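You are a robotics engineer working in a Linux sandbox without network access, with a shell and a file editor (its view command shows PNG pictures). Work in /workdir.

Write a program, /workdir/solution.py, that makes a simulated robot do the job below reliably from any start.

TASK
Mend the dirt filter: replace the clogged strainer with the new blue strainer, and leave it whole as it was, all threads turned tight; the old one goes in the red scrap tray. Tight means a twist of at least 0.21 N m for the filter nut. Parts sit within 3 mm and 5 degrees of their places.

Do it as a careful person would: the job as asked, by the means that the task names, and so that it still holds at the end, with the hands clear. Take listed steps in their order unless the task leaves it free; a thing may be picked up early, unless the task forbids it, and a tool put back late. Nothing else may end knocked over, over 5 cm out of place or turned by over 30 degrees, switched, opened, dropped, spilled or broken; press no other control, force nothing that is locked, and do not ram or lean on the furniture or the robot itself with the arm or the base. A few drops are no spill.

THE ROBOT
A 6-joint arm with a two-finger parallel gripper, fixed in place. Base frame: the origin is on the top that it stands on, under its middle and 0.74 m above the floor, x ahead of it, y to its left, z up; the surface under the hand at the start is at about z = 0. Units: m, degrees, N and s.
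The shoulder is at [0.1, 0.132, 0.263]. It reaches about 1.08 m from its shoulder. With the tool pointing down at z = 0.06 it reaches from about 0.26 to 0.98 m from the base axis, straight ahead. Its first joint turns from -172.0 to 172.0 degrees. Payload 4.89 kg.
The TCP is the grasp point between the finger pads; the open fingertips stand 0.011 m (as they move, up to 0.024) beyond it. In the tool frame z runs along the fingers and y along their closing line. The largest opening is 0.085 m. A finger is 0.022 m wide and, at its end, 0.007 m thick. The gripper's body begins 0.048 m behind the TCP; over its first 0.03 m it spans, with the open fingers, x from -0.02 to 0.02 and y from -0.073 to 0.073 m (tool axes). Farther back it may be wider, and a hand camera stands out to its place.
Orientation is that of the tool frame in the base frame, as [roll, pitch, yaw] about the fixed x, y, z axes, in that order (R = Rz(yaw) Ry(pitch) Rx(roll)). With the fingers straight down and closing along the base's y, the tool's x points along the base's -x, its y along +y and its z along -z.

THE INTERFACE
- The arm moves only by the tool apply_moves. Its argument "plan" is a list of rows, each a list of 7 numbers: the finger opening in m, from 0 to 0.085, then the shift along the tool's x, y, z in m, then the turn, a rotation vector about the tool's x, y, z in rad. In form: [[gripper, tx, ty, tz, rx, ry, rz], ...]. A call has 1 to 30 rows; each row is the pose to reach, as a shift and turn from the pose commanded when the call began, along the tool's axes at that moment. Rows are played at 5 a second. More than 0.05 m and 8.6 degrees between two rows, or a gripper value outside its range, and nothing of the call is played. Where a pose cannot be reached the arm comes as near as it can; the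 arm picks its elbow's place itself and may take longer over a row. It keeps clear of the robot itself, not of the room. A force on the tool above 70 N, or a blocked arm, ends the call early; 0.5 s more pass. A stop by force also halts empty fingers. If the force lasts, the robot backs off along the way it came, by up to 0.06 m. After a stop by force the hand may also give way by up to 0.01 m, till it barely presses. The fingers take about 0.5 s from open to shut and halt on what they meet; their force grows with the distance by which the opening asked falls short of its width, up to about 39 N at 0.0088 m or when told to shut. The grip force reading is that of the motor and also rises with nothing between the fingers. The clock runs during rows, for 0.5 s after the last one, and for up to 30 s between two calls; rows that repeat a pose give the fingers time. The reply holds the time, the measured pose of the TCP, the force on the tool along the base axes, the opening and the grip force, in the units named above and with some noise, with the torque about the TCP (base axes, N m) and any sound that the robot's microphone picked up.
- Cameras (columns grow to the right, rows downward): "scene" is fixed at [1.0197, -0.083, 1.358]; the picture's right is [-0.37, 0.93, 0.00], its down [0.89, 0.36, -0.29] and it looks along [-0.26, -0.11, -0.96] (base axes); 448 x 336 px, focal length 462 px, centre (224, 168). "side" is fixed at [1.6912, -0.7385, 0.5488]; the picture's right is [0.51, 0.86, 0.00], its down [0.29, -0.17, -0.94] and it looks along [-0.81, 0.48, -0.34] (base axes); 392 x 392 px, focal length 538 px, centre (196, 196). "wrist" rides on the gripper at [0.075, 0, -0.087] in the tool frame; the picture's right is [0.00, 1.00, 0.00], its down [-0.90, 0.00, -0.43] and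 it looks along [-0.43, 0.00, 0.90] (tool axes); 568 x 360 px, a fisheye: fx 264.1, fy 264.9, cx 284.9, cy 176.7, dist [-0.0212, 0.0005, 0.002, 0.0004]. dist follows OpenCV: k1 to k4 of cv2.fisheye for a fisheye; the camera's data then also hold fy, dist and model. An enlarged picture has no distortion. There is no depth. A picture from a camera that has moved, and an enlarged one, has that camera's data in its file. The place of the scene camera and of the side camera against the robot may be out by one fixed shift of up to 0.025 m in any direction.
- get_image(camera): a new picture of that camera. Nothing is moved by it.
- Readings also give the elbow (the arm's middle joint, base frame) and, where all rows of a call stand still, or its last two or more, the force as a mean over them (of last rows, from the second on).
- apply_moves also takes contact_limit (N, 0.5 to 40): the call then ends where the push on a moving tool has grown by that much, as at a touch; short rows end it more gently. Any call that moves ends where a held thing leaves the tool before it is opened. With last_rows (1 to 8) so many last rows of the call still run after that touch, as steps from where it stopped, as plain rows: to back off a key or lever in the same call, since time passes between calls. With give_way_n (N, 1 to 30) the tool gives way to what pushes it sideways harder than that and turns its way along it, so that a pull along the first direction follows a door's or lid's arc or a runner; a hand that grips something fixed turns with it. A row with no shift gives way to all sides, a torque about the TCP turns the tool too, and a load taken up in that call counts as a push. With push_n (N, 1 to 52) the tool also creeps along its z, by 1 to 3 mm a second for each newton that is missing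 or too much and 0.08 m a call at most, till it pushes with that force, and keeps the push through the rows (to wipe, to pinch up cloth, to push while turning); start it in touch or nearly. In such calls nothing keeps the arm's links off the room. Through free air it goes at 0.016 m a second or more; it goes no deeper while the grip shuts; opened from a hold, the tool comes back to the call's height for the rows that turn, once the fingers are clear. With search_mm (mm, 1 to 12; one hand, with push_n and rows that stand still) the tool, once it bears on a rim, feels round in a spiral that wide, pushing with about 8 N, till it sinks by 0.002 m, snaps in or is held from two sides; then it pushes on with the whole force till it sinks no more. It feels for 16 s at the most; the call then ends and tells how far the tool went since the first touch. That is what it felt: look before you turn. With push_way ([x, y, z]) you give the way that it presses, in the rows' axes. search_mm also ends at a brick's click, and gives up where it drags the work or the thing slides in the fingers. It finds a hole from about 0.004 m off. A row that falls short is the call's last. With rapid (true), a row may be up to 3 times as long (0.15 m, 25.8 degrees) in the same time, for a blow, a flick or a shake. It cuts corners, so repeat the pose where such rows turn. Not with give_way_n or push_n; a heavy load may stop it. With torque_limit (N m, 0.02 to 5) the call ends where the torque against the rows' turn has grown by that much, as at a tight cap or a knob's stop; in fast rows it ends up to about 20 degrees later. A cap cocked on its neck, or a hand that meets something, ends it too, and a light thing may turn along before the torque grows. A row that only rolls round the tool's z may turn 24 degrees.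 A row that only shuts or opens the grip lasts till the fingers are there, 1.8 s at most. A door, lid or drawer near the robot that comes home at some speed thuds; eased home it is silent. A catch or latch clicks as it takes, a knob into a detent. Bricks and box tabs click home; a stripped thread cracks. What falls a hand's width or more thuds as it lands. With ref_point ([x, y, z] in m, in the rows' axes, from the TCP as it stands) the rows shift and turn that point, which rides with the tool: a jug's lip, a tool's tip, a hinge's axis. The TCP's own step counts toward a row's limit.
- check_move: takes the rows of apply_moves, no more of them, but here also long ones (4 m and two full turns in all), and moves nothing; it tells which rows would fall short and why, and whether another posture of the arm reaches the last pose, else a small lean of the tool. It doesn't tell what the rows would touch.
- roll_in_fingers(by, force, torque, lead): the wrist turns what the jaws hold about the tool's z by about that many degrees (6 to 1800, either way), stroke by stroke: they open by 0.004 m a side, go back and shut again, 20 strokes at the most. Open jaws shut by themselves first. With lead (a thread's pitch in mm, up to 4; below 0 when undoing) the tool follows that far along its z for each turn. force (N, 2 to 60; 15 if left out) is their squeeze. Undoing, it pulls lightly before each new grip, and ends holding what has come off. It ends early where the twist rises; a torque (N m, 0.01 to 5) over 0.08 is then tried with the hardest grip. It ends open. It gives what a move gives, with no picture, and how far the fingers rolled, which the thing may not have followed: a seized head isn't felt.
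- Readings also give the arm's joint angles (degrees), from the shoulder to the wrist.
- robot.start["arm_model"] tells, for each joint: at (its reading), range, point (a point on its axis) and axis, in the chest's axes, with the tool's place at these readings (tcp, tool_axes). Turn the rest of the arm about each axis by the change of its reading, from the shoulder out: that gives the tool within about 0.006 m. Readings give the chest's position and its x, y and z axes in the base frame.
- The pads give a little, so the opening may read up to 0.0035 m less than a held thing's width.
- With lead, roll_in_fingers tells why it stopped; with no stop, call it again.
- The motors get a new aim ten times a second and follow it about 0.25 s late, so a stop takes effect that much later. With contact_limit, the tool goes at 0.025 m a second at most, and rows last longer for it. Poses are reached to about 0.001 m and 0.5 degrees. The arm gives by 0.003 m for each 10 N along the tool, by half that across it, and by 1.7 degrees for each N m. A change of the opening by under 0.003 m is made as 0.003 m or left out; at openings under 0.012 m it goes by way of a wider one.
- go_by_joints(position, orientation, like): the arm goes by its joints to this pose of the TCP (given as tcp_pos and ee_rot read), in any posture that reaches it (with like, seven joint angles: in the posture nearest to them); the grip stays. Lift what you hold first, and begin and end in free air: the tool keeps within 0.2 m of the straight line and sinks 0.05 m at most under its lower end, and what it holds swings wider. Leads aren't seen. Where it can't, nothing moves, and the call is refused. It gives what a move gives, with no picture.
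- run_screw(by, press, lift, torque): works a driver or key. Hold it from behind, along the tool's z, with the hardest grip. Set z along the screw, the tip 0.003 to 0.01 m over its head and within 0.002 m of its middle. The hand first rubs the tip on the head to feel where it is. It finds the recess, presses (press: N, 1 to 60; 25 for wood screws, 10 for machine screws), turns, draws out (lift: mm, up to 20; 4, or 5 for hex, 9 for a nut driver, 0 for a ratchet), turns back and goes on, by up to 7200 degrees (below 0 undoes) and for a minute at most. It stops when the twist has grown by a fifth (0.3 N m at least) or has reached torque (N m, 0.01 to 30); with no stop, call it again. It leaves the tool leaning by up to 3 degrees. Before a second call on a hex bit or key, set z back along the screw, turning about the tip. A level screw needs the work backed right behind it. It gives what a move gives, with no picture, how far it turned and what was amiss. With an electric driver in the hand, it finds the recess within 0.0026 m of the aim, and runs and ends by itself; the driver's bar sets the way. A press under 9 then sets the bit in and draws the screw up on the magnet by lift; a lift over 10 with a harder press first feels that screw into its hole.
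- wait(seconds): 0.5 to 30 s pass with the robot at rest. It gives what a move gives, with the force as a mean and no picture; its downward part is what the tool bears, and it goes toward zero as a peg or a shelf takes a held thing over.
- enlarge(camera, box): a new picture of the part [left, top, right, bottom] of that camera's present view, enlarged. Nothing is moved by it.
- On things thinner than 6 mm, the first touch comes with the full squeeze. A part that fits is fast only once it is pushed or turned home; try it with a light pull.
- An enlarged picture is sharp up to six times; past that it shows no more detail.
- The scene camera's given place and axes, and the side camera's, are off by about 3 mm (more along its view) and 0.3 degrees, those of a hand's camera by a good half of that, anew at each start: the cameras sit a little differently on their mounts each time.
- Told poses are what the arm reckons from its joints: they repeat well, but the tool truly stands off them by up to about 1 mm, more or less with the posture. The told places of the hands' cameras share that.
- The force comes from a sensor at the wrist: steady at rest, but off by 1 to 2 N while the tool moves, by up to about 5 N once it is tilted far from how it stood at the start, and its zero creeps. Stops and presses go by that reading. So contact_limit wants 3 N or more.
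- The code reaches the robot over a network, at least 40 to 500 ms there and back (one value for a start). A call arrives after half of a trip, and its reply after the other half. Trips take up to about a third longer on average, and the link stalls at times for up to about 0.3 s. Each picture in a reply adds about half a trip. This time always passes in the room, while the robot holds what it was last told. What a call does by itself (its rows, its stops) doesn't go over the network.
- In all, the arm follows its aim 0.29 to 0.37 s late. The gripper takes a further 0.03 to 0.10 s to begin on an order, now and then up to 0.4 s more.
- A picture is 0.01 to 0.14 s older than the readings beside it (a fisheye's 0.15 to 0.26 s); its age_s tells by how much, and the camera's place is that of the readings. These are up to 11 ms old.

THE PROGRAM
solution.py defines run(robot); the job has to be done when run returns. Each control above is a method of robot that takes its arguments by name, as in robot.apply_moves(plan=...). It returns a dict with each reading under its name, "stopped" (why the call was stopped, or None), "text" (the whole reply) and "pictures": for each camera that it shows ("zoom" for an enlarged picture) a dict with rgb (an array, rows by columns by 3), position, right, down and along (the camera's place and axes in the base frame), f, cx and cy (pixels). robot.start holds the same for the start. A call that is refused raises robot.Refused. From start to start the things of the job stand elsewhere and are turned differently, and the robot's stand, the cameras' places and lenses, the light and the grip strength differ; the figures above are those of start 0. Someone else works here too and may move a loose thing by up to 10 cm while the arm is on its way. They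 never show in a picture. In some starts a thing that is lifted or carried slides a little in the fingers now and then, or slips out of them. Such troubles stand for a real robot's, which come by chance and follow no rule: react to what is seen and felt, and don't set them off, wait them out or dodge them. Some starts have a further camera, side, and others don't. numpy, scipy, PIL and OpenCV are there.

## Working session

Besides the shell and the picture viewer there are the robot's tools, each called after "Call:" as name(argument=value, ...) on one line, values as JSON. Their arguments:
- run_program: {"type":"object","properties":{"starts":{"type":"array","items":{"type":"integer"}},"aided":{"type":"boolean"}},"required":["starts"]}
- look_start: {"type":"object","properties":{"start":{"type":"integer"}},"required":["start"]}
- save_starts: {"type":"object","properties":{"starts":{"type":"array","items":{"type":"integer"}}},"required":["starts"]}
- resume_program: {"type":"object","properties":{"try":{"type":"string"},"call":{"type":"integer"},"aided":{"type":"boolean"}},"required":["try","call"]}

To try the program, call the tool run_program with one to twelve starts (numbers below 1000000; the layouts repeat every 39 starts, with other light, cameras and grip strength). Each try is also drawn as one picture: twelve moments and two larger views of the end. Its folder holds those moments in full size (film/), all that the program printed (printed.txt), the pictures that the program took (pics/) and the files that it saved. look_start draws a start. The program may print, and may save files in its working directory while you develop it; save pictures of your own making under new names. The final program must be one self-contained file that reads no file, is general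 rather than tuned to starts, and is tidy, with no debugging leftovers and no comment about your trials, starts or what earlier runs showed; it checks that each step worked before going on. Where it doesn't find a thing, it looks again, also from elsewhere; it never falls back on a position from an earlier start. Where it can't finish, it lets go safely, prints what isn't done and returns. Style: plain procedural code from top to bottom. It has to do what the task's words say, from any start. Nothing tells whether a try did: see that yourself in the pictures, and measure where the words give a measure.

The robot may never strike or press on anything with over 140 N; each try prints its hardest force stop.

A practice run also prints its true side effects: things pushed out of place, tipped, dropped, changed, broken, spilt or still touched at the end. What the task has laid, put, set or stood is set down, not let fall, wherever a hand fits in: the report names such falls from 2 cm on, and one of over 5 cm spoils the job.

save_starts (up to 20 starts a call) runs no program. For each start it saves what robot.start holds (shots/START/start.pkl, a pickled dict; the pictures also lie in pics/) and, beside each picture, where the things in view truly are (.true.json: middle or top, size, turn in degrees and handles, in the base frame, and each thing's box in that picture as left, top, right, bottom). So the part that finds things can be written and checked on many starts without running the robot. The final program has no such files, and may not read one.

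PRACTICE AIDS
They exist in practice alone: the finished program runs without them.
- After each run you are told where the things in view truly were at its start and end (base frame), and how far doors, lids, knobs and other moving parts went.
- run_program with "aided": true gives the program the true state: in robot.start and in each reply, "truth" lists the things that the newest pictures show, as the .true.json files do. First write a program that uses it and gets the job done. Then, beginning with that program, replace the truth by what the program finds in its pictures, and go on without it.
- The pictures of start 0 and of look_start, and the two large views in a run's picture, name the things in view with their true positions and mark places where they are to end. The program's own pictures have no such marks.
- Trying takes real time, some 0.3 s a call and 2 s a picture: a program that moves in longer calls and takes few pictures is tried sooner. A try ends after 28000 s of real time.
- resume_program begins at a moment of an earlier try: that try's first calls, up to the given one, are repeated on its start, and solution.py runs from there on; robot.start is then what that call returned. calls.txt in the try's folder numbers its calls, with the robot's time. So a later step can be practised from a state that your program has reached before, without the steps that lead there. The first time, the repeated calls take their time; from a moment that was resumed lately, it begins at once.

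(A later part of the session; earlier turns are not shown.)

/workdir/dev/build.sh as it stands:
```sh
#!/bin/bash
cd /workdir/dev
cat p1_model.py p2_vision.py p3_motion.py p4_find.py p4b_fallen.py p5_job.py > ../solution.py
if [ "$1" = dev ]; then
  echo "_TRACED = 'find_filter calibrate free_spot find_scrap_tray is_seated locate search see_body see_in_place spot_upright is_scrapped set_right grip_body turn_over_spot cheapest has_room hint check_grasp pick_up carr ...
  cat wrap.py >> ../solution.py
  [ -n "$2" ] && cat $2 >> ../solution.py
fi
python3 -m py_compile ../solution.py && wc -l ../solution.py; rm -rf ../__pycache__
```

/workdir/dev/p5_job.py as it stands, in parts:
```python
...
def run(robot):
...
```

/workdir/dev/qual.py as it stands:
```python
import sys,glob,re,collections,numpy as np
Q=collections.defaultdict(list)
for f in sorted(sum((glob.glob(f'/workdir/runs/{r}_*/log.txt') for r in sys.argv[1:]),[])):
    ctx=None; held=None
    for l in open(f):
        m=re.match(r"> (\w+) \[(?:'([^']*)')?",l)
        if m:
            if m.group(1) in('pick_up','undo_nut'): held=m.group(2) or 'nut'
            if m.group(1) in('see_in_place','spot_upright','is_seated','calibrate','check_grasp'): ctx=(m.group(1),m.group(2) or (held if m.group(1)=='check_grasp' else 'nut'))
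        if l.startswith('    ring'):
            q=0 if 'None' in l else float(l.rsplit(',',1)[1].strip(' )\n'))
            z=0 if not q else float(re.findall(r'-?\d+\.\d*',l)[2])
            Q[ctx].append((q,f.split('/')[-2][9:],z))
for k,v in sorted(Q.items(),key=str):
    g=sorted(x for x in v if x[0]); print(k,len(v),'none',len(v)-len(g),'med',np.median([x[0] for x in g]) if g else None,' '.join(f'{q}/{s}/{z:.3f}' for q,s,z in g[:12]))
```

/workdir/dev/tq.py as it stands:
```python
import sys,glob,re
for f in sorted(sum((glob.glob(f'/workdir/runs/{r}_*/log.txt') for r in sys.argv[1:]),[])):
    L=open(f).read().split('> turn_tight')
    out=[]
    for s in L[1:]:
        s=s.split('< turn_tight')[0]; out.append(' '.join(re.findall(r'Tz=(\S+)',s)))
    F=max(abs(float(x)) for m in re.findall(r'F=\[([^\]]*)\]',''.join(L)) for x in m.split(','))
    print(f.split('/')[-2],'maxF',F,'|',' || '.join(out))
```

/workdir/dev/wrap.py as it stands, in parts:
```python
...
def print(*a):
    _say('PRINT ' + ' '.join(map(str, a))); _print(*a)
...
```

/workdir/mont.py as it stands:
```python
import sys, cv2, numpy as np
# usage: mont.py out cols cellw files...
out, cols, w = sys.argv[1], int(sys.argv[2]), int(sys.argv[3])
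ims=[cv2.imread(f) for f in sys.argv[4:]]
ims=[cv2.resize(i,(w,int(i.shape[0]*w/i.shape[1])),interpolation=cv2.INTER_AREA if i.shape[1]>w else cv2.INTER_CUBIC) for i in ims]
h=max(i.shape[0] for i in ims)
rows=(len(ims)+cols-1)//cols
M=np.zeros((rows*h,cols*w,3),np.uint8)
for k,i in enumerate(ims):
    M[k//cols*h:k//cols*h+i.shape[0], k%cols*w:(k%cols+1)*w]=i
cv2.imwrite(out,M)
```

```bash
cd /workdir; python dev/tq.py 039; grep -o "('blue strainer', [^)]*)" runs/039_start92/log.txt | tail -4; grep -n -B14 "! put_on_stud" runs/039_start47/log.txt | cut -c1-230; grep -n -B14 "! put_on_stud: Mishap the bowl" runs/039_start6/log.txt | cut -c1-230; python dev/qual.py 039 | cut -c1-200
```

```text
039_start16 maxF 7.1 | 0.0 0.26 0.27 0.34 0.42 0.52 0.03
039_start198 maxF 8.3 | 0.02 -0.07 0.37 0.44 0.01
039_start29 maxF 7.0 | -0.01 -0.01 -0.03 -0.01 -0.08 0.34 0.54 -0.01
039_start33 maxF 10.2 | -0.1 0.15 0.25 0.32 0.35 0.41 0.46 -0.01
039_start37 maxF 8.6 | 0.03 0.18 0.27 0.32 0.39 0.45 -0.01
039_start45 maxF 8.4 | 0.01 -0.13 0.35 0.45 0.01
039_start47 maxF 8.7 | 0.01 -0.07 0.06 0.08 0.1 0.12 0.16 0.24 0.32 0.37 0.41 0.23 0.52 0.69 0.01
039_start51 maxF 9.2 | 0.0 -0.01 0.25 0.3 0.4 0.46 0.01
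039_start6 maxF 8.4 | -0.06 0.0 -0.09 0.06 0.11 0.13 0.17 0.26 0.27 0.37 0.42 0.0
039_start62 maxF 6.9 | -0.03 0.08 0.21 0.3 0.37 0.39 0.52 -0.01
039_start90 maxF 8.8 | 0.08 0.41 0.51 -0.01
039_start92 maxF 7.9 | -0.06 -0.01 0.06 0.08 0.12 0.11 0.14 0.18 0.28 0.33 0.43 0.0
('blue strainer', [0.359, 0.039, 0.027], 0)
('blue strainer', [0.581, -0.053, 0.167], 0)
('blue strainer', [0.581, -0.053, 0.069], 0)
317-    ring (array([ 0.5733, -0.0226,  0.1554]), array([-0.2, -0.3]), 0.92)
318-< check_grasp True {'top': array([0.    , 0.0003, 0.015 ]), 'axis': array([ 0.0004, -0.0014, -1.    ])}
319-  #209 t=277.8 n=2 p=[0.5731, -0.0228, 0.1634] r=[-179.7, -0.1, 177.9] j7=-15.4 F=[0.0, 0.4, 0.1] Tz=0.02 g=0.0332 ff=22.9 
320-< present_to_stud 3.1043920371148626 
321-  #210 t=279.4 n=13 p=[0.5732, -0.0227, 0.1507] r=[-179.7, -0.1, 177.9] j7=-15.5 F=[0.6, -0.4, 0.7] Tz=0.02 g=0.0332 ff=22.3 ["stopped in row 5: the force on the tool changed by as much as was asked; the commanded pose now lie
322-  #211 t=282.1 n=10 p=[0.573, -0.0228, 0.1497] r=[-179.7, -0.1, 177.9] j7=-15.5 F=[0.2, 1.3, -1.0] Tz=0.01 g=0.0332 ff=22.2 
323-  #212 t=284.6 n=10 p=[0.5732, -0.0228, 0.1228] r=[-179.7, 0.0, 177.9] j7=-15.4 F=[0.1, 0.6, 1.5] Tz=0.01 g=0.0332 ff=22.2 ["stopped in row 9: the force on the tool changed by as much as was asked; the commanded pose now lies 
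324-  #213 t=287.3 n=10 p=[0.573, -0.0231, 0.1228] r=[179.9, 0.1, 177.9] j7=-15.7 F=[0.0, 0.3, 3.0] Tz=0.01 g=0.0332 ff=22.4 
325-  #214 t=288.4 n=3 p=[0.5729, -0.023, 0.1226] r=[179.8, 0.1, 177.9] j7=-15.7 F=[0.9, 0.5, 0.0] Tz=0.01 g=0.0332 ff=22.3 ["stopped in row 3: the force on the tool changed by as much as was asked; the commanded pose now lies on 
326-  #215 t=291.1 n=10 p=[0.573, -0.0231, 0.1225] r=[179.9, 0.1, 177.9] j7=-15.7 F=[0.1, 1.0, 3.3] Tz=0.0 g=0.0332 ff=22.0 
327-  #216 t=292.2 n=3 p=[0.5727, -0.023, 0.1219] r=[179.8, 0.0, 177.9] j7=-15.7 F=[0.3, 0.3, -0.2] Tz=0.0 g=0.0332 ff=22.0 ["stopped in row 3: the force on the tool changed by as much as was asked; the commanded pose now lies on 
328-  #217 t=294.9 n=10 p=[0.5731, -0.023, 0.1218] r=[179.8, 0.0, 177.9] j7=-15.7 F=[-0.4, 0.2, 2.7] Tz=0.01 g=0.0332 ff=22.3 
329-  #218 t=296.0 n=2 p=[0.5731, -0.0228, 0.121] r=[-179.9, 0.0, 177.6] j7=-15.2 F=[0.7, 0.6, -0.7] Tz=0.01 g=0.0332 ff=23.1 ["stopped in row 2: the force on the tool changed by as much as was asked; the commanded pose now lies o
330-  #219 t=298.7 n=10 p=[0.5732, -0.0229, 0.1208] r=[-179.9, 0.0, 177.6] j7=-15.3 F=[0.6, 0.2, 0.6] Tz=0.01 g=0.0332 ff=22.3 
331:! put_on_stud: Mishap the ring magnet does not come home
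411-    ring (array([0.6061, 0.0005, 0.2115]), array([ 0.2, -0. ]), 0.92)
412-< check_grasp True {'top': array([ 0.0003, -0.0003, -0.0057]), 'axis': array([-0.0006,  0.0014, -1.    ])}
413-  #261 t=409.9 n=15 p=[0.6061, 0.0008, 0.1342] r=[-179.8, 0.0, 179.9] j7=-14.0 F=[0.5, -0.2, -0.7] Tz=0.0 g=0.0533 ff=17.0 
414-< present_to_stud 3.1402194128005196 
415-  #262 t=412.2 n=8 p=[0.6064, 0.0007, 0.1147] r=[179.7, 0.1, 179.9] j7=-14.2 F=[-0.3, -0.3, 0.4] Tz=0.01 g=0.0533 ff=17.2 ["stopped in row 7: the force on the tool changed by as much as was asked; the commanded pose now lies o
416-  #263 t=415.2 n=10 p=[0.6064, 0.0007, 0.1146] r=[179.8, 0.1, 179.9] j7=-14.1 F=[-0.8, 0.3, 2.7] Tz=0.01 g=0.0533 ff=17.7 
417-  #264 t=416.5 n=3 p=[0.6064, 0.0007, 0.1146] r=[179.8, 0.1, 179.9] j7=-14.2 F=[0.0, -0.5, 0.3] Tz=0.01 g=0.0533 ff=17.9 ["stopped in row 2: the force on the tool changed by as much as was asked; the commanded pose now lies on
418-  #265 t=419.5 n=10 p=[0.6065, 0.0007, 0.1146] r=[179.8, 0.1, 179.9] j7=-14.1 F=[0.0, 0.1, 2.9] Tz=-0.02 g=0.0533 ff=17.4 
419-  #266 t=420.8 n=3 p=[0.6065, 0.0007, 0.1146] r=[179.8, 0.1, 179.9] j7=-14.2 F=[0.7, -0.2, 0.7] Tz=-0.02 g=0.0533 ff=17.3 ["stopped in row 2: the force on the tool changed by as much as was asked; the commanded pose now lies o
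420-  #267 t=423.8 n=10 p=[0.6063, 0.0003, 0.1146] r=[179.8, 0.1, 179.9] j7=-14.2 F=[-0.3, 0.0, 2.7] Tz=-0.03 g=0.0533 ff=17.8 
421-  #268 t=425.1 n=3 p=[0.6063, 0.0004, 0.1146] r=[179.7, 0.1, 179.9] j7=-14.2 F=[0.2, -0.1, 0.4] Tz=0.0 g=0.0533 ff=17.3 ["stopped in row 2: the force on the tool changed by as much as was asked; the commanded pose now lies on 
422-  #269 t=428.0 n=10 p=[0.6065, 0.0005, 0.1145] r=[179.8, 0.0, 179.9] j7=-14.1 F=[-0.8, -0.5, 2.7] Tz=-0.05 g=0.0533 ff=17.3 
423-  #270 t=429.3 n=3 p=[0.6064, 0.0005, 0.1145] r=[179.8, 0.0, 179.9] j7=-14.2 F=[-0.1, -1.0, 0.4] Tz=-0.02 g=0.0533 ff=17.4 ["stopped in row 2: the force on the tool changed by as much as was asked; the commanded pose now lies 
424-  #271 t=432.3 n=10 p=[0.6065, 0.0004, 0.1145] r=[179.8, 0.0, 179.9] j7=-14.2 F=[-1.1, -0.5, 3.5] Tz=-0.05 g=0.0533 ff=17.2 
425:! put_on_stud: Mishap the bowl does not come home
('calibrate', 'nut') 60 none 0 med 0.99 0.89/90/0.138 0.92/90/0.140 0.93/37/0.143 0.94/33/0.133 0.95/45/0.141 0.95/51/0.138 0.95/6/0.142 0.95/62/0.136 0.96/16/0.143 0.96/33/0.133 0.96/37/0.145 0.96/45
('check_grasp', 'blue strainer') 12 none 0 med 0.905 0.86/6/0.190 0.87/37/0.190 0.88/29/0.189 0.89/198/0.190 0.9/62/0.189 0.9/90/0.189 0.91/33/0.186 0.92/45/0.190 0.92/51/0.191 0.92/92/0.190 0.94/16/0
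('check_grasp', 'bowl') 25 none 0 med 0.94 0.9/29/0.212 0.9/33/0.207 0.9/51/0.212 0.91/90/0.211 0.91/92/0.211 0.92/29/0.211 0.92/6/0.206 0.92/6/0.211 0.93/198/0.211 0.94/45/0.212 0.94/45/0.212 0.94/47
('check_grasp', 'clogged strainer') 12 none 0 med 0.94 0.9/33/0.190 0.9/45/0.190 0.91/6/0.190 0.91/62/0.190 0.92/37/0.190 0.93/90/0.191 0.95/16/0.190 0.96/47/0.189 0.96/51/0.189 0.97/198/0.190 0.97/29
('check_grasp', 'nut') 24 none 0 med 0.94 0.91/16/0.159 0.91/16/0.160 0.91/37/0.160 0.92/37/0.159 0.92/92/0.160 0.93/198/0.160 0.93/45/0.160 0.93/47/0.160 0.93/47/0.160 0.93/62/0.160 0.93/92/0.161 0.9
('check_grasp', 'ring magnet') 25 none 0 med 0.95 0.92/37/0.155 0.92/47/0.155 0.92/47/0.156 0.92/92/0.154 0.92/92/0.156 0.93/198/0.156 0.93/29/0.155 0.93/37/0.156 0.93/6/0.156 0.94/16/0.155 0.94/198/0
('check_grasp', 'seal collar') 24 none 0 med 0.96 0.89/16/0.153 0.92/62/0.152 0.92/62/0.152 0.93/29/0.153 0.93/37/0.152 0.93/47/0.151 0.93/47/0.152 0.93/92/0.152 0.94/198/0.151 0.94/37/0.152 0.95/92/0
('is_seated', 'blue strainer') 12 none 0 med 1.0 1.0/16/0.092 1.0/198/0.093 1.0/29/0.092 1.0/33/0.092 1.0/37/0.092 1.0/45/0.092 1.0/47/0.092 1.0/51/0.092 1.0/6/0.092 1.0/62/0.092 1.0/90/0.092 1.0/92/0
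('is_seated', 'bowl') 12 none 0 med 0.97 0.9/62/0.114 0.96/29/0.114 0.96/33/0.114 0.96/37/0.114 0.96/90/0.114 0.97/198/0.114 0.97/6/0.114 0.99/16/0.114 0.99/51/0.114 0.99/92/0.114 1.0/45/0.114 1.0/47/
('is_seated', 'nut') 24 none 0 med 1.0 0.94/62/0.140 0.96/37/0.139 0.96/37/0.139 0.96/92/0.140 0.97/16/0.140 0.97/6/0.140 0.98/33/0.139 0.98/47/0.139 0.99/16/0.140 0.99/47/0.139 0.99/51/0.139 1.0/198/
('is_seated', 'ring magnet') 12 none 0 med 1.0 1.0/16/0.104 1.0/198/0.104 1.0/29/0.104 1.0/33/0.104 1.0/37/0.104 1.0/45/0.104 1.0/47/0.104 1.0/51/0.104 1.0/6/0.104 1.0/62/0.104 1.0/90/0.104 1.0/92/0.1
('is_seated', 'seal collar') 12 none 0 med 1.0 0.9/45/0.124 1.0/16/0.123 1.0/198/0.123 1.0/29/0.124 1.0/33/0.123 1.0/37/0.123 1.0/47/0.123 1.0/51/0.124 1.0/6/0.123 1.0/62/0.123 1.0/90/0.123 1.0/92/0.1
('see_in_place', 'blue strainer') 15 none 1 med 1.0 1.0/16/0.050 1.0/198/0.050 1.0/29/0.050 1.0/33/0.050 1.0/37/0.051 1.0/45/0.051 1.0/47/0.050 1.0/51/0.050 1.0/6/0.050 1.0/6/0.050 1.0/6/0.050 1.0/62/
('see_in_place', 'bowl') 37 none 1 med 0.99 0.91/62/0.114 0.96/90/0.114 0.97/29/0.114 0.97/33/0.068 0.97/45/0.068 0.97/51/0.114 0.97/6/0.068 0.97/92/0.114 0.98/47/0.068 0.98/92/0.068 0.99/16/0.114 0.9
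('see_in_place', 'clogged strainer') 39 none 1 med 0.99 0.95/33/0.092 0.95/62/0.092 0.96/45/0.092 0.97/198/0.093 0.98/33/0.092 0.98/90/0.092 0.99/16/0.050 0.99/16/0.050 0.99/16/0.092 0.99/198/0.050 0.
('see_in_place', 'nut') 25 none 0 med 1.0 0.97/29/0.015 0.97/90/0.015 0.97/90/0.015 0.99/29/0.015 1.0/16/0.017 1.0/16/0.017 1.0/198/0.016 1.0/198/0.016 1.0/33/0.015 1.0/33/0.016 1.0/37/0.016 1.0/37/0.
('see_in_place', 'ring magnet') 37 none 0 med 1.0 0.98/6/0.104 0.98/90/0.104 0.98/92/0.104 1.0/16/0.012 1.0/16/0.012 1.0/16/0.104 1.0/198/0.012 1.0/198/0.012 1.0/198/0.104 1.0/29/0.012 1.0/29/0.012 1.
('see_in_place', 'seal collar') 36 none 0 med 1.0 1.0/16/0.009 1.0/16/0.009 1.0/16/0.123 1.0/198/0.009 1.0/198/0.009 1.0/198/0.123 1.0/29/0.009 1.0/29/0.009 1.0/29/0.123 1.0/33/0.009 1.0/33/0.009 1.0/
('spot_upright', 'blue strainer') 17 none 4 med 0.99 0.97/37/0.051 0.98/62/0.050 0.99/16/0.050 0.99/198/0.050 0.99/29/0.049 0.99/33/0.050 0.99/51/0.050 0.99/90/0.048 1.0/45/0.050 1.0/47/0.050 1.0/6/0.
('spot_upright', 'bowl') 4 none 3 med 0.72 0.72/90/0.069
('spot_upright', 'clogged strainer') 1 none 0 med 1.0 1.0/33/0.046
('spot_upright', 'nut') 17 none 3 med 0.945 0.66/51/0.164 0.67/198/0.179 0.75/198/0.139 0.88/90/0.131 0.9/37/0.137 0.92/33/0.132 0.94/51/0.139 0.95/29/0.136 0.97/47/0.137 0.97/62/0.138 0.97/92/0.142 0
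```

View /workdir/runs/039_start92/film.png

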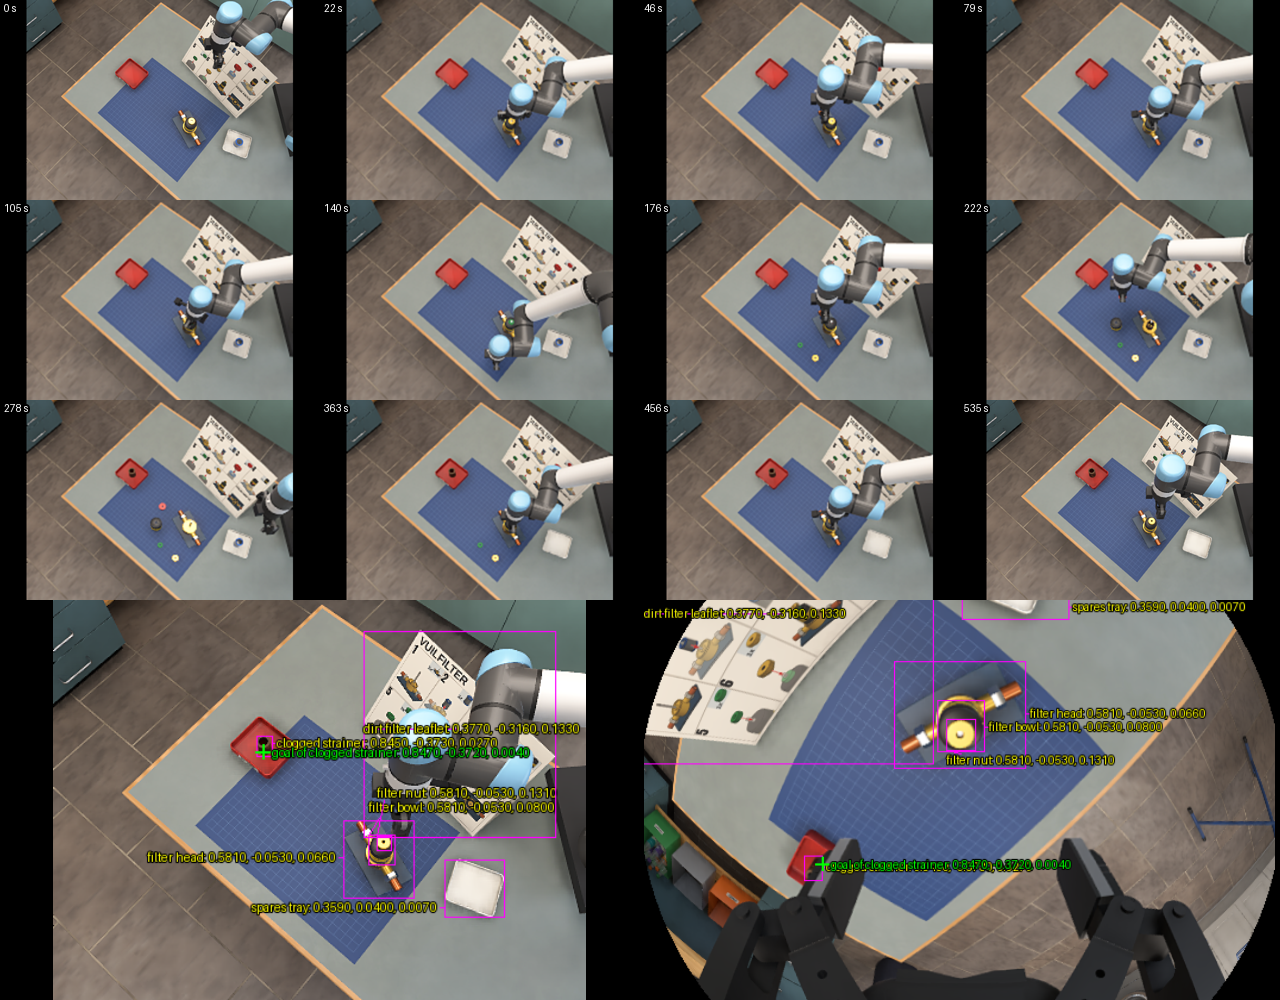

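```bash
cd /workdir/dev && mkdir -p bak7 && cp p*.py bak7/ && ./build.sh && cp ../solution.py solution_040.py && awk 'length>120' ../solution.py | wc -l; grep -n -i -E "truth|open\(|pickle|imwrite|debug" ../solution.py; ls -d ../runs/*start2[01][0-9] ../shots/2[01][0-9] 2>/dev/null | tr '\n' ' '
```

```text
1394 ../solution.py
0
../runs/037_start200 ../runs/037_start201 ../runs/037_start202 ../runs/037_start203 ../runs/037_start204 ../runs/037_start205 
```

Call:
run_program(starts=[206,207,208,209,210,211,212,213,214,215,216,217])

```text
start 206: the program ran to its end; ended at 457 s after 318 calls; force stops 0; side effects: none; picture: runs/040_start206/film.png
truly, at the start (base frame, m): filter head middle [0.612, -0.099, 0.066], turned 158.0 degrees; blue strainer middle [0.357, 0.012, 0.027], turned 123.0 degrees; filter bowl middle [0.612, -0.099, 0.08], turned 158.0 degrees; seal collar middle [0.612, -0.099, 0.118], turned 158.0 degrees; filter nut middle [0.612, -0.099, 0.131], turned 158.0 degrees; scrap top [0.866, -0.394, 0.004], turned 136.0 degrees; spares tray middle [0.357, 0.012, 0.007], turned 123.0 degrees
truly, at the end (base frame, m): filter head middle [0.612, -0.099, 0.066], turned 158.0 degrees; blue strainer middle [0.612, -0.099, 0.069], turned 119.0 degrees; filter bowl middle [0.612, -0.099, 0.08], turned 157.0 degrees; seal collar middle [0.612, -0.1, 0.118], turned 154.0 degrees; filter nut middle [0.612, -0.099, 0.131], turned -168.0 degrees; clogged strainer middle [0.865, -0.393, 0.027], turned 157.0 degrees; scrap top [0.867, -0.394, 0.004], turned 136.0 degrees; dirt filter leaflet middle [0.365, -0.295, 0.133], turned 131.0 degrees
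Done: the blue strainer is in, the nut is tight and the clogged strainer is in the scrap tray.

start 207: the program ran to its end; ended at 556 s after 331 calls; force stops 0; side effects: none; picture: runs/040_start207/film.png
truly, at the start (base frame, m): filter head middle [0.267, -0.464, 0.066], turned 127.0 degrees; blue strainer middle [0.067, -0.327, 0.027], turned 123.0 degrees; filter bowl middle [0.267, -0.464, 0.08], turned 127.0 degrees; seal collar middle [0.267, -0.464, 0.118], turned 127.0 degrees; filter nut middle [0.267, -0.464, 0.131], turned 127.0 degrees; scrap top [0.525, -0.74, 0.004], turned 132.0 degrees
truly, at the end (base frame, m): filter head middle [0.267, -0.464, 0.066], turned 127.0 degrees; blue strainer middle [0.266, -0.464, 0.069], turned 123.0 degrees; filter bowl middle [0.267, -0.464, 0.08], turned 127.0 degrees; seal collar middle [0.267, -0.464, 0.118], turned 128.0 degrees; filter nut middle [0.267, -0.464, 0.131], turned 178.0 degrees; clogged strainer middle [0.526, -0.742, 0.027], turned 127.0 degrees; scrap top [0.526, -0.741, 0.004], turned 132.0 degrees; dirt filter leaflet middle [-0.028, -0.543, 0.133], turned 143.0 degrees; spares tray middle [0.067, -0.327, 0.007], turned 123.0 degrees
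Done: the blue strainer is in, the nut is tight and the clogged strainer is in the scrap tray.

start 208: the program ran to its end; ended at 474 s after 324 calls; force stops 0; side effects: none; picture: runs/040_start208/film.png
truly, at the start (base frame, m): filter head middle [0.566, -0.166, 0.066], turned 141.0 degrees; blue strainer middle [0.379, 0.017, 0.027], turned 156.0 degrees; filter bowl middle [0.566, -0.166, 0.08], turned 141.0 degrees; seal collar middle [0.566, -0.166, 0.118], turned 141.0 degrees; filter nut middle [0.566, -0.166, 0.131], turned 141.0 degrees; scrap top [0.818, -0.404, 0.004], turned 132.0 degrees; dirt filter leaflet middle [0.391, -0.351, 0.133], turned 139.0 degrees
truly, at the end (base frame, m): filter head middle [0.566, -0.166, 0.066], turned 141.0 degrees; blue strainer middle [0.567, -0.166, 0.069], turned 155.0 degrees; filter bowl middle [0.567, -0.166, 0.08], turned 142.0 degrees; seal collar middle [0.567, -0.166, 0.118], turned 141.0 degrees; filter nut middle [0.566, -0.166, 0.131], turned -178.0 degrees; clogged strainer middle [0.817, -0.404, 0.027], turned 142.0 degrees; scrap top [0.819, -0.405, 0.004], turned 132.0 degrees; dirt filter leaflet middle [0.391, -0.351, 0.133], turned 139.0 degrees; spares tray middle [0.379, 0.017, 0.007], turned 156.0 degrees
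Done: the blue strainer is in, the nut is tight and the clogged strainer is in the scrap tray.

start 209: the program ran to its end; ended at 469 s after 325 calls; force stops 0; side effects: none; picture: runs/040_start209/film.png
truly, at the start (base frame, m): filter head middle [0.581, -0.053, 0.066], turned 113.0 degrees; blue strainer middle [0.359, 0.039, 0.027], turned 154.0 degrees; filter bowl middle [0.581, -0.053, 0.08], turned 113.0 degrees; seal collar middle [0.581, -0.053, 0.118], turned 113.0 degrees; filter nut middle [0.581, -0.053, 0.131], turned 113.0 degrees; scrap top [0.847, -0.372, 0.004], turned 135.0 degrees; dirt filter leaflet middle [0.377, -0.316, 0.133], turned 124.0 degrees; spares tray middle [0.359, 0.039, 0.007], turned 154.0 degrees
truly, at the end (base frame, m): filter head middle [0.581, -0.053, 0.066], turned 113.0 degrees; blue strainer middle [0.582, -0.052, 0.069], turned 154.0 degrees; filter bowl middle [0.582, -0.053, 0.08], turned 113.0 degrees; seal collar middle [0.582, -0.053, 0.118], turned 109.0 degrees; filter nut middle [0.581, -0.053, 0.131], turned 152.0 degrees; clogged strainer middle [0.847, -0.371, 0.027], turned 112.0 degrees; scrap top [0.847, -0.372, 0.004], turned 135.0 degrees; dirt filter leaflet middle [0.377, -0.316, 0.133], turned 124.0 degrees; spares tray middle [0.359, 0.039, 0.007], turned 154.0 degrees
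Done: the blue strainer is in, the nut is tight and the clogged strainer is in the scrap tray.

start 210: the program ran to its end; ended at 506 s after 326 calls; force stops 0; side effects: none; picture: runs/040_start210/film.png
truly, at the start (base frame, m): filter head middle [0.23, -0.523, 0.066], turned 116.0 degrees; blue strainer middle [0.019, -0.411, 0.027], turned 137.0 degrees; filter bowl middle [0.23, -0.523, 0.08], turned 116.0 degrees; filter nut middle [0.23, -0.523, 0.131], turned 116.0 degrees; scrap top [0.505, -0.769, 0.004], turned 137.0 degrees
truly, at the end (base frame, m): filter head middle [0.23, -0.522, 0.066], turned 116.0 degrees; blue strainer middle [0.231, -0.523, 0.069], turned 137.0 degrees; filter bowl middle [0.23, -0.523, 0.08], turned 116.0 degrees; filter nut middle [0.23, -0.522, 0.131], turned 175.0 degrees; clogged strainer middle [0.503, -0.769, 0.027], turned 116.0 degrees; scrap top [0.505, -0.769, 0.004], turned 137.0 degrees; dirt filter leaflet middle [0.062, -0.715, 0.133], turned 143.0 degrees; spares tray middle [0.019, -0.411, 0.007], turned 137.0 degrees
Done: the blue strainer is in, the nut is tight and the clogged strainer is in the scrap tray.

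start 211: the program ran to its end; ended at 444 s after 322 calls; force stops 0; side effects: none; picture: runs/040_start211/film.png
truly, at the start (base frame, m): filter head middle [0.363, -0.474, 0.066], turned 91.0 degrees; blue strainer middle [0.259, -0.233, 0.027], turned 80.0 degrees; filter bowl middle [0.363, -0.474, 0.08], turned 91.0 degrees; seal collar middle [0.363, -0.474, 0.118], turned 91.0 degrees; filter nut middle [0.363, -0.474, 0.131], turned 91.0 degrees; scrap top [0.293, -0.853, 0.004], turned 88.0 degrees; spares tray middle [0.259, -0.233, 0.007], turned 80.0 degrees; dirt filter leaflet middle [0.001, -0.516, 0.133], turned 100.0 degrees
truly, at the end (base frame, m): filter head middle [0.363, -0.474, 0.066], turned 91.0 degrees; blue strainer middle [0.363, -0.475, 0.069], turned 82.0 degrees; filter bowl middle [0.363, -0.474, 0.08], turned 91.0 degrees; seal collar middle [0.364, -0.474, 0.118], turned 104.0 degrees; filter nut middle [0.363, -0.474, 0.131], turned 145.0 degrees; clogged strainer middle [0.293, -0.851, 0.027], turned 91.0 degrees; scrap top [0.293, -0.854, 0.004], turned 88.0 degrees; spares tray middle [0.259, -0.234, 0.007], turned 80.0 degrees
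Done: the blue strainer is in, the nut is tight and the clogged strainer is in the scrap tray.

start 212: the program ran to its end; ended at 446 s after 319 calls; force stops 0; side effects: none; picture: runs/040_start212/film.png
truly, at the start (base frame, m): filter head middle [0.572, -0.052, 0.066], turned 122.0 degrees; blue strainer middle [0.339, 0.057, 0.027], turned 127.0 degrees; filter bowl middle [0.572, -0.052, 0.08], turned 122.0 degrees; seal collar middle [0.572, -0.052, 0.118], turned 122.0 degrees; filter nut middle [0.572, -0.052, 0.131], turned 122.0 degrees; scrap top [0.818, -0.379, 0.004], turned 132.0 degrees; dirt filter leaflet middle [0.29, -0.215, 0.133], turned 120.0 degrees
truly, at the end (base frame, m): filter head middle [0.572, -0.052, 0.066], turned 122.0 degrees; blue strainer middle [0.571, -0.052, 0.069], turned 128.0 degrees; filter bowl middle [0.572, -0.052, 0.08], turned 122.0 degrees; seal collar middle [0.572, -0.051, 0.118], turned 120.0 degrees; filter nut middle [0.572, -0.052, 0.131], turned 149.0 degrees; clogged strainer middle [0.818, -0.378, 0.027], turned 122.0 degrees; scrap top [0.818, -0.379, 0.004], turned 132.0 degrees; dirt filter leaflet middle [0.29, -0.215, 0.133], turned 120.0 degrees; spares tray middle [0.339, 0.057, 0.007], turned 127.0 degrees
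Done: the blue strainer is in, the nut is tight and the clogged strainer is in the scrap tray.

start 213: the program ran to its end; ended at 587 s after 330 calls; force stops 0; side effects: none; picture: runs/040_start213/film.png
truly, at the start (base frame, m): filter head middle [0.445, -0.218, 0.066], turned 161.0 degrees; blue strainer middle [0.193, -0.231, 0.027], turned 166.0 degrees; filter bowl middle [0.445, -0.218, 0.08], turned 161.0 degrees; seal collar middle [0.445, -0.218, 0.118], turned 161.0 degrees; filter nut middle [0.445, -0.218, 0.131], turned 161.0 degrees; scrap top [0.838, -0.233, 0.004], turned 174.0 degrees
truly, at the end (base frame, m): filter head middle [0.445, -0.218, 0.066], turned 161.0 degrees; blue strainer middle [0.445, -0.218, 0.069], turned 167.0 degrees; filter bowl middle [0.445, -0.218, 0.08], turned 162.0 degrees; seal collar middle [0.445, -0.217, 0.118], turned 162.0 degrees; filter nut middle [0.445, -0.218, 0.131], turned -148.0 degrees; clogged strainer middle [0.838, -0.235, 0.027], turned 162.0 degrees; scrap top [0.838, -0.233, 0.004], turned 174.0 degrees; dirt filter leaflet middle [0.323, -0.494, 0.133], turned -176.0 degrees; spares tray middle [0.193, -0.231, 0.007], turned 166.0 degrees
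Done: the blue strainer is in, the nut is tight and the clogged strainer is in the scrap tray.

start 214: the program ran to its end; ended at 671 s after 455 calls; force stops 0; side effects: none; picture: runs/040_start214/film.png
truly, at the start (base frame, m): filter head middle [0.611, -0.127, 0.066], turned 116.0 degrees; blue strainer middle [0.362, 0.027, 0.027], turned 148.0 degrees; filter bowl middle [0.611, -0.127, 0.08], turned 116.0 degrees; seal collar middle [0.611, -0.127, 0.118], turned 116.0 degrees; filter nut middle [0.611, -0.127, 0.131], turned 116.0 degrees; scrap top [0.806, -0.422, 0.004], turned 130.0 degrees; dirt filter leaflet middle [0.38, -0.351, 0.133], turned 142.0 degrees
truly, at the end (base frame, m): filter head middle [0.611, -0.127, 0.066], turned 116.0 degrees; blue strainer middle [0.612, -0.127, 0.069], turned 149.0 degrees; filter bowl middle [0.612, -0.127, 0.08], turned 117.0 degrees; seal collar middle [0.611, -0.127, 0.118], turned 73.0 degrees; filter nut middle [0.611, -0.127, 0.131], turned 144.0 degrees; clogged strainer middle [0.804, -0.421, 0.027], turned -9.0 degrees; scrap top [0.806, -0.422, 0.004], turned 130.0 degrees; dirt filter leaflet middle [0.363, -0.368, 0.133], turned 144.0 degrees
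the seal collar slipped out of the fingers; trying again
the clogged strainer slipped out of the fingers; trying again
the clogged strainer slipped out of the fingers; trying again
the clogged strainer slipped out of the fingers; trying again
Done: the blue strainer is in, the nut is tight and the clogged strainer is in the scrap tray.

start 215: the program ran to its end; ended at 501 s after 335 calls; force stops 0; side effects: none; picture: runs/040_start215/film.png
truly, at the start (base frame, m): filter head middle [0.272, -0.493, 0.066], turned 135.0 degrees; blue strainer middle [0.06, -0.379, 0.027], turned 138.0 degrees; filter bowl middle [0.272, -0.493, 0.08], turned 135.0 degrees; seal collar middle [0.272, -0.493, 0.118], turned 135.0 degrees; filter nut middle [0.272, -0.493, 0.131], turned 135.0 degrees; scrap top [0.559, -0.716, 0.004], turned 142.0 degrees
truly, at the end (base frame, m): filter head middle [0.273, -0.493, 0.066], turned 135.0 degrees; blue strainer middle [0.273, -0.493, 0.069], turned 138.0 degrees; filter bowl middle [0.272, -0.492, 0.08], turned 133.0 degrees; seal collar middle [0.273, -0.493, 0.118], turned 142.0 degrees; filter nut middle [0.273, -0.493, 0.131], turned -179.0 degrees; clogged strainer middle [0.558, -0.717, 0.027], turned 135.0 degrees; scrap top [0.559, -0.716, 0.004], turned 142.0 degrees; dirt filter leaflet middle [0.002, -0.607, 0.133], turned 139.0 degrees; spares tray middle [0.06, -0.379, 0.007], turned 138.0 degrees
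Done: the blue strainer is in, the nut is tight and the clogged strainer is in the scrap tray.

start 216: the program ran to its end; ended at 456 s after 322 calls; force stops 0; side effects: none; picture: runs/040_start216/film.png
truly, at the start (base frame, m): filter head middle [0.673, -0.075, 0.066], turned 121.0 degrees; blue strainer middle [0.42, 0.021, 0.027], turned 164.0 degrees; filter bowl middle [0.673, -0.075, 0.08], turned 121.0 degrees; seal collar middle [0.673, -0.075, 0.118], turned 121.0 degrees; filter nut middle [0.673, -0.075, 0.131], turned 121.0 degrees; scrap top [0.896, -0.377, 0.004], turned 135.0 degrees; spares tray middle [0.42, 0.021, 0.007], turned 164.0 degrees
truly, at the end (base frame, m): filter head middle [0.673, -0.075, 0.066], turned 121.0 degrees; blue strainer middle [0.674, -0.075, 0.069], turned 164.0 degrees; filter bowl middle [0.674, -0.075, 0.08], turned 121.0 degrees; seal collar middle [0.673, -0.075, 0.118], turned 121.0 degrees; filter nut middle [0.673, -0.075, 0.131], turned 153.0 degrees; clogged strainer middle [0.89, -0.375, 0.027], turned 121.0 degrees; scrap top [0.896, -0.378, 0.004], turned 135.0 degrees; spares tray middle [0.42, 0.021, 0.007], turned 164.0 degrees
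Done: the blue strainer is in, the nut is tight and the clogged strainer is in the scrap tray.

start 217: the program ran to its end; ended at 503 s after 317 calls; force stops 0; side effects: none; picture: runs/040_start217/film.png
truly, at the start (base frame, m): filter head middle [0.593, -0.083, 0.066], turned 145.0 degrees; blue strainer middle [0.382, 0.034, 0.027], turned 102.0 degrees; filter bowl middle [0.593, -0.083, 0.08], turned 145.0 degrees; seal collar middle [0.593, -0.083, 0.118], turned 145.0 degrees; filter nut middle [0.593, -0.083, 0.131], turned 145.0 degrees; scrap top [0.817, -0.399, 0.004], turned 130.0 degrees; dirt filter leaflet middle [0.295, -0.263, 0.133], turned 132.0 degrees
truly, at the end (base frame, m): filter head middle [0.593, -0.083, 0.066], turned 145.0 degrees; blue strainer middle [0.593, -0.082, 0.069], turned 100.0 degrees; filter bowl middle [0.593, -0.082, 0.08], turned 145.0 degrees; filter nut middle [0.593, -0.083, 0.131], turned -171.0 degrees; clogged strainer middle [0.816, -0.398, 0.027], turned 147.0 degrees; scrap top [0.817, -0.399, 0.004], turned 130.0 degrees; spares tray middle [0.382, 0.034, 0.007], turned 102.0 degrees; dirt filter leaflet middle [0.295, -0.263, 0.133], turned 132.0 degrees
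Done: the blue strainer is in, the nut is tight and the clogged strainer is in the scrap tray.
```

```bash
cd /workdir; python - <<'E'
import glob,subprocess
fs=[sorted(glob.glob(f'runs/040_start{s}/pics/*_zoom.png'))[-2] for s in range(206,218)]
print(fs); subprocess.run(['python','mont.py','/tmp/m.png','4','300',*fs])
E
ls runs/040_start214/pics/*_wrist.png | xargs -n1 basename | tr '\n' ' '; python mont.py /tmp/m2.png 4 400 $(ls runs/040_start214/pics/*_wrist.png); head -5 runs/040_start214/calls.txt
```

```text
['runs/040_start206/pics/347_zoom.png', 'runs/040_start207/pics/364_zoom.png', 'runs/040_start208/pics/355_zoom.png', 'runs/040_start209/pics/355_zoom.png', 'runs/040_start210/pics/360_zoom.png', 'runs/040_start211/pics/352_zoom.png', 'runs/040_start212/pics/347_zoom.png', 'runs/040_start213/pics/364_zoom.png', 'runs/040_start214/pics/492_zoom.png', 'runs/040_start215/pics/367_zoom.png', 'runs/040_start216/pics/351_zoom.png', 'runs/040_start217/pics/347_zoom.png']
000_wrist.png 006_wrist.png 032_wrist.png 036_wrist.png 039_wrist.png 044_wrist.png 103_wrist.png 140_wrist.png 164_wrist.png 189_wrist.png 208_wrist.png 220_wrist.png 235_wrist.png 285_wrist.png 297_wrist.png 333_wrist.png 345_wrist.png 350_wrist.png 502_wrist.png 1 1.2 s apply_moves
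2 2.7 s apply_moves
3 6.0 s apply_moves
4 7.1 s wait
5 7.3 s get_image
```

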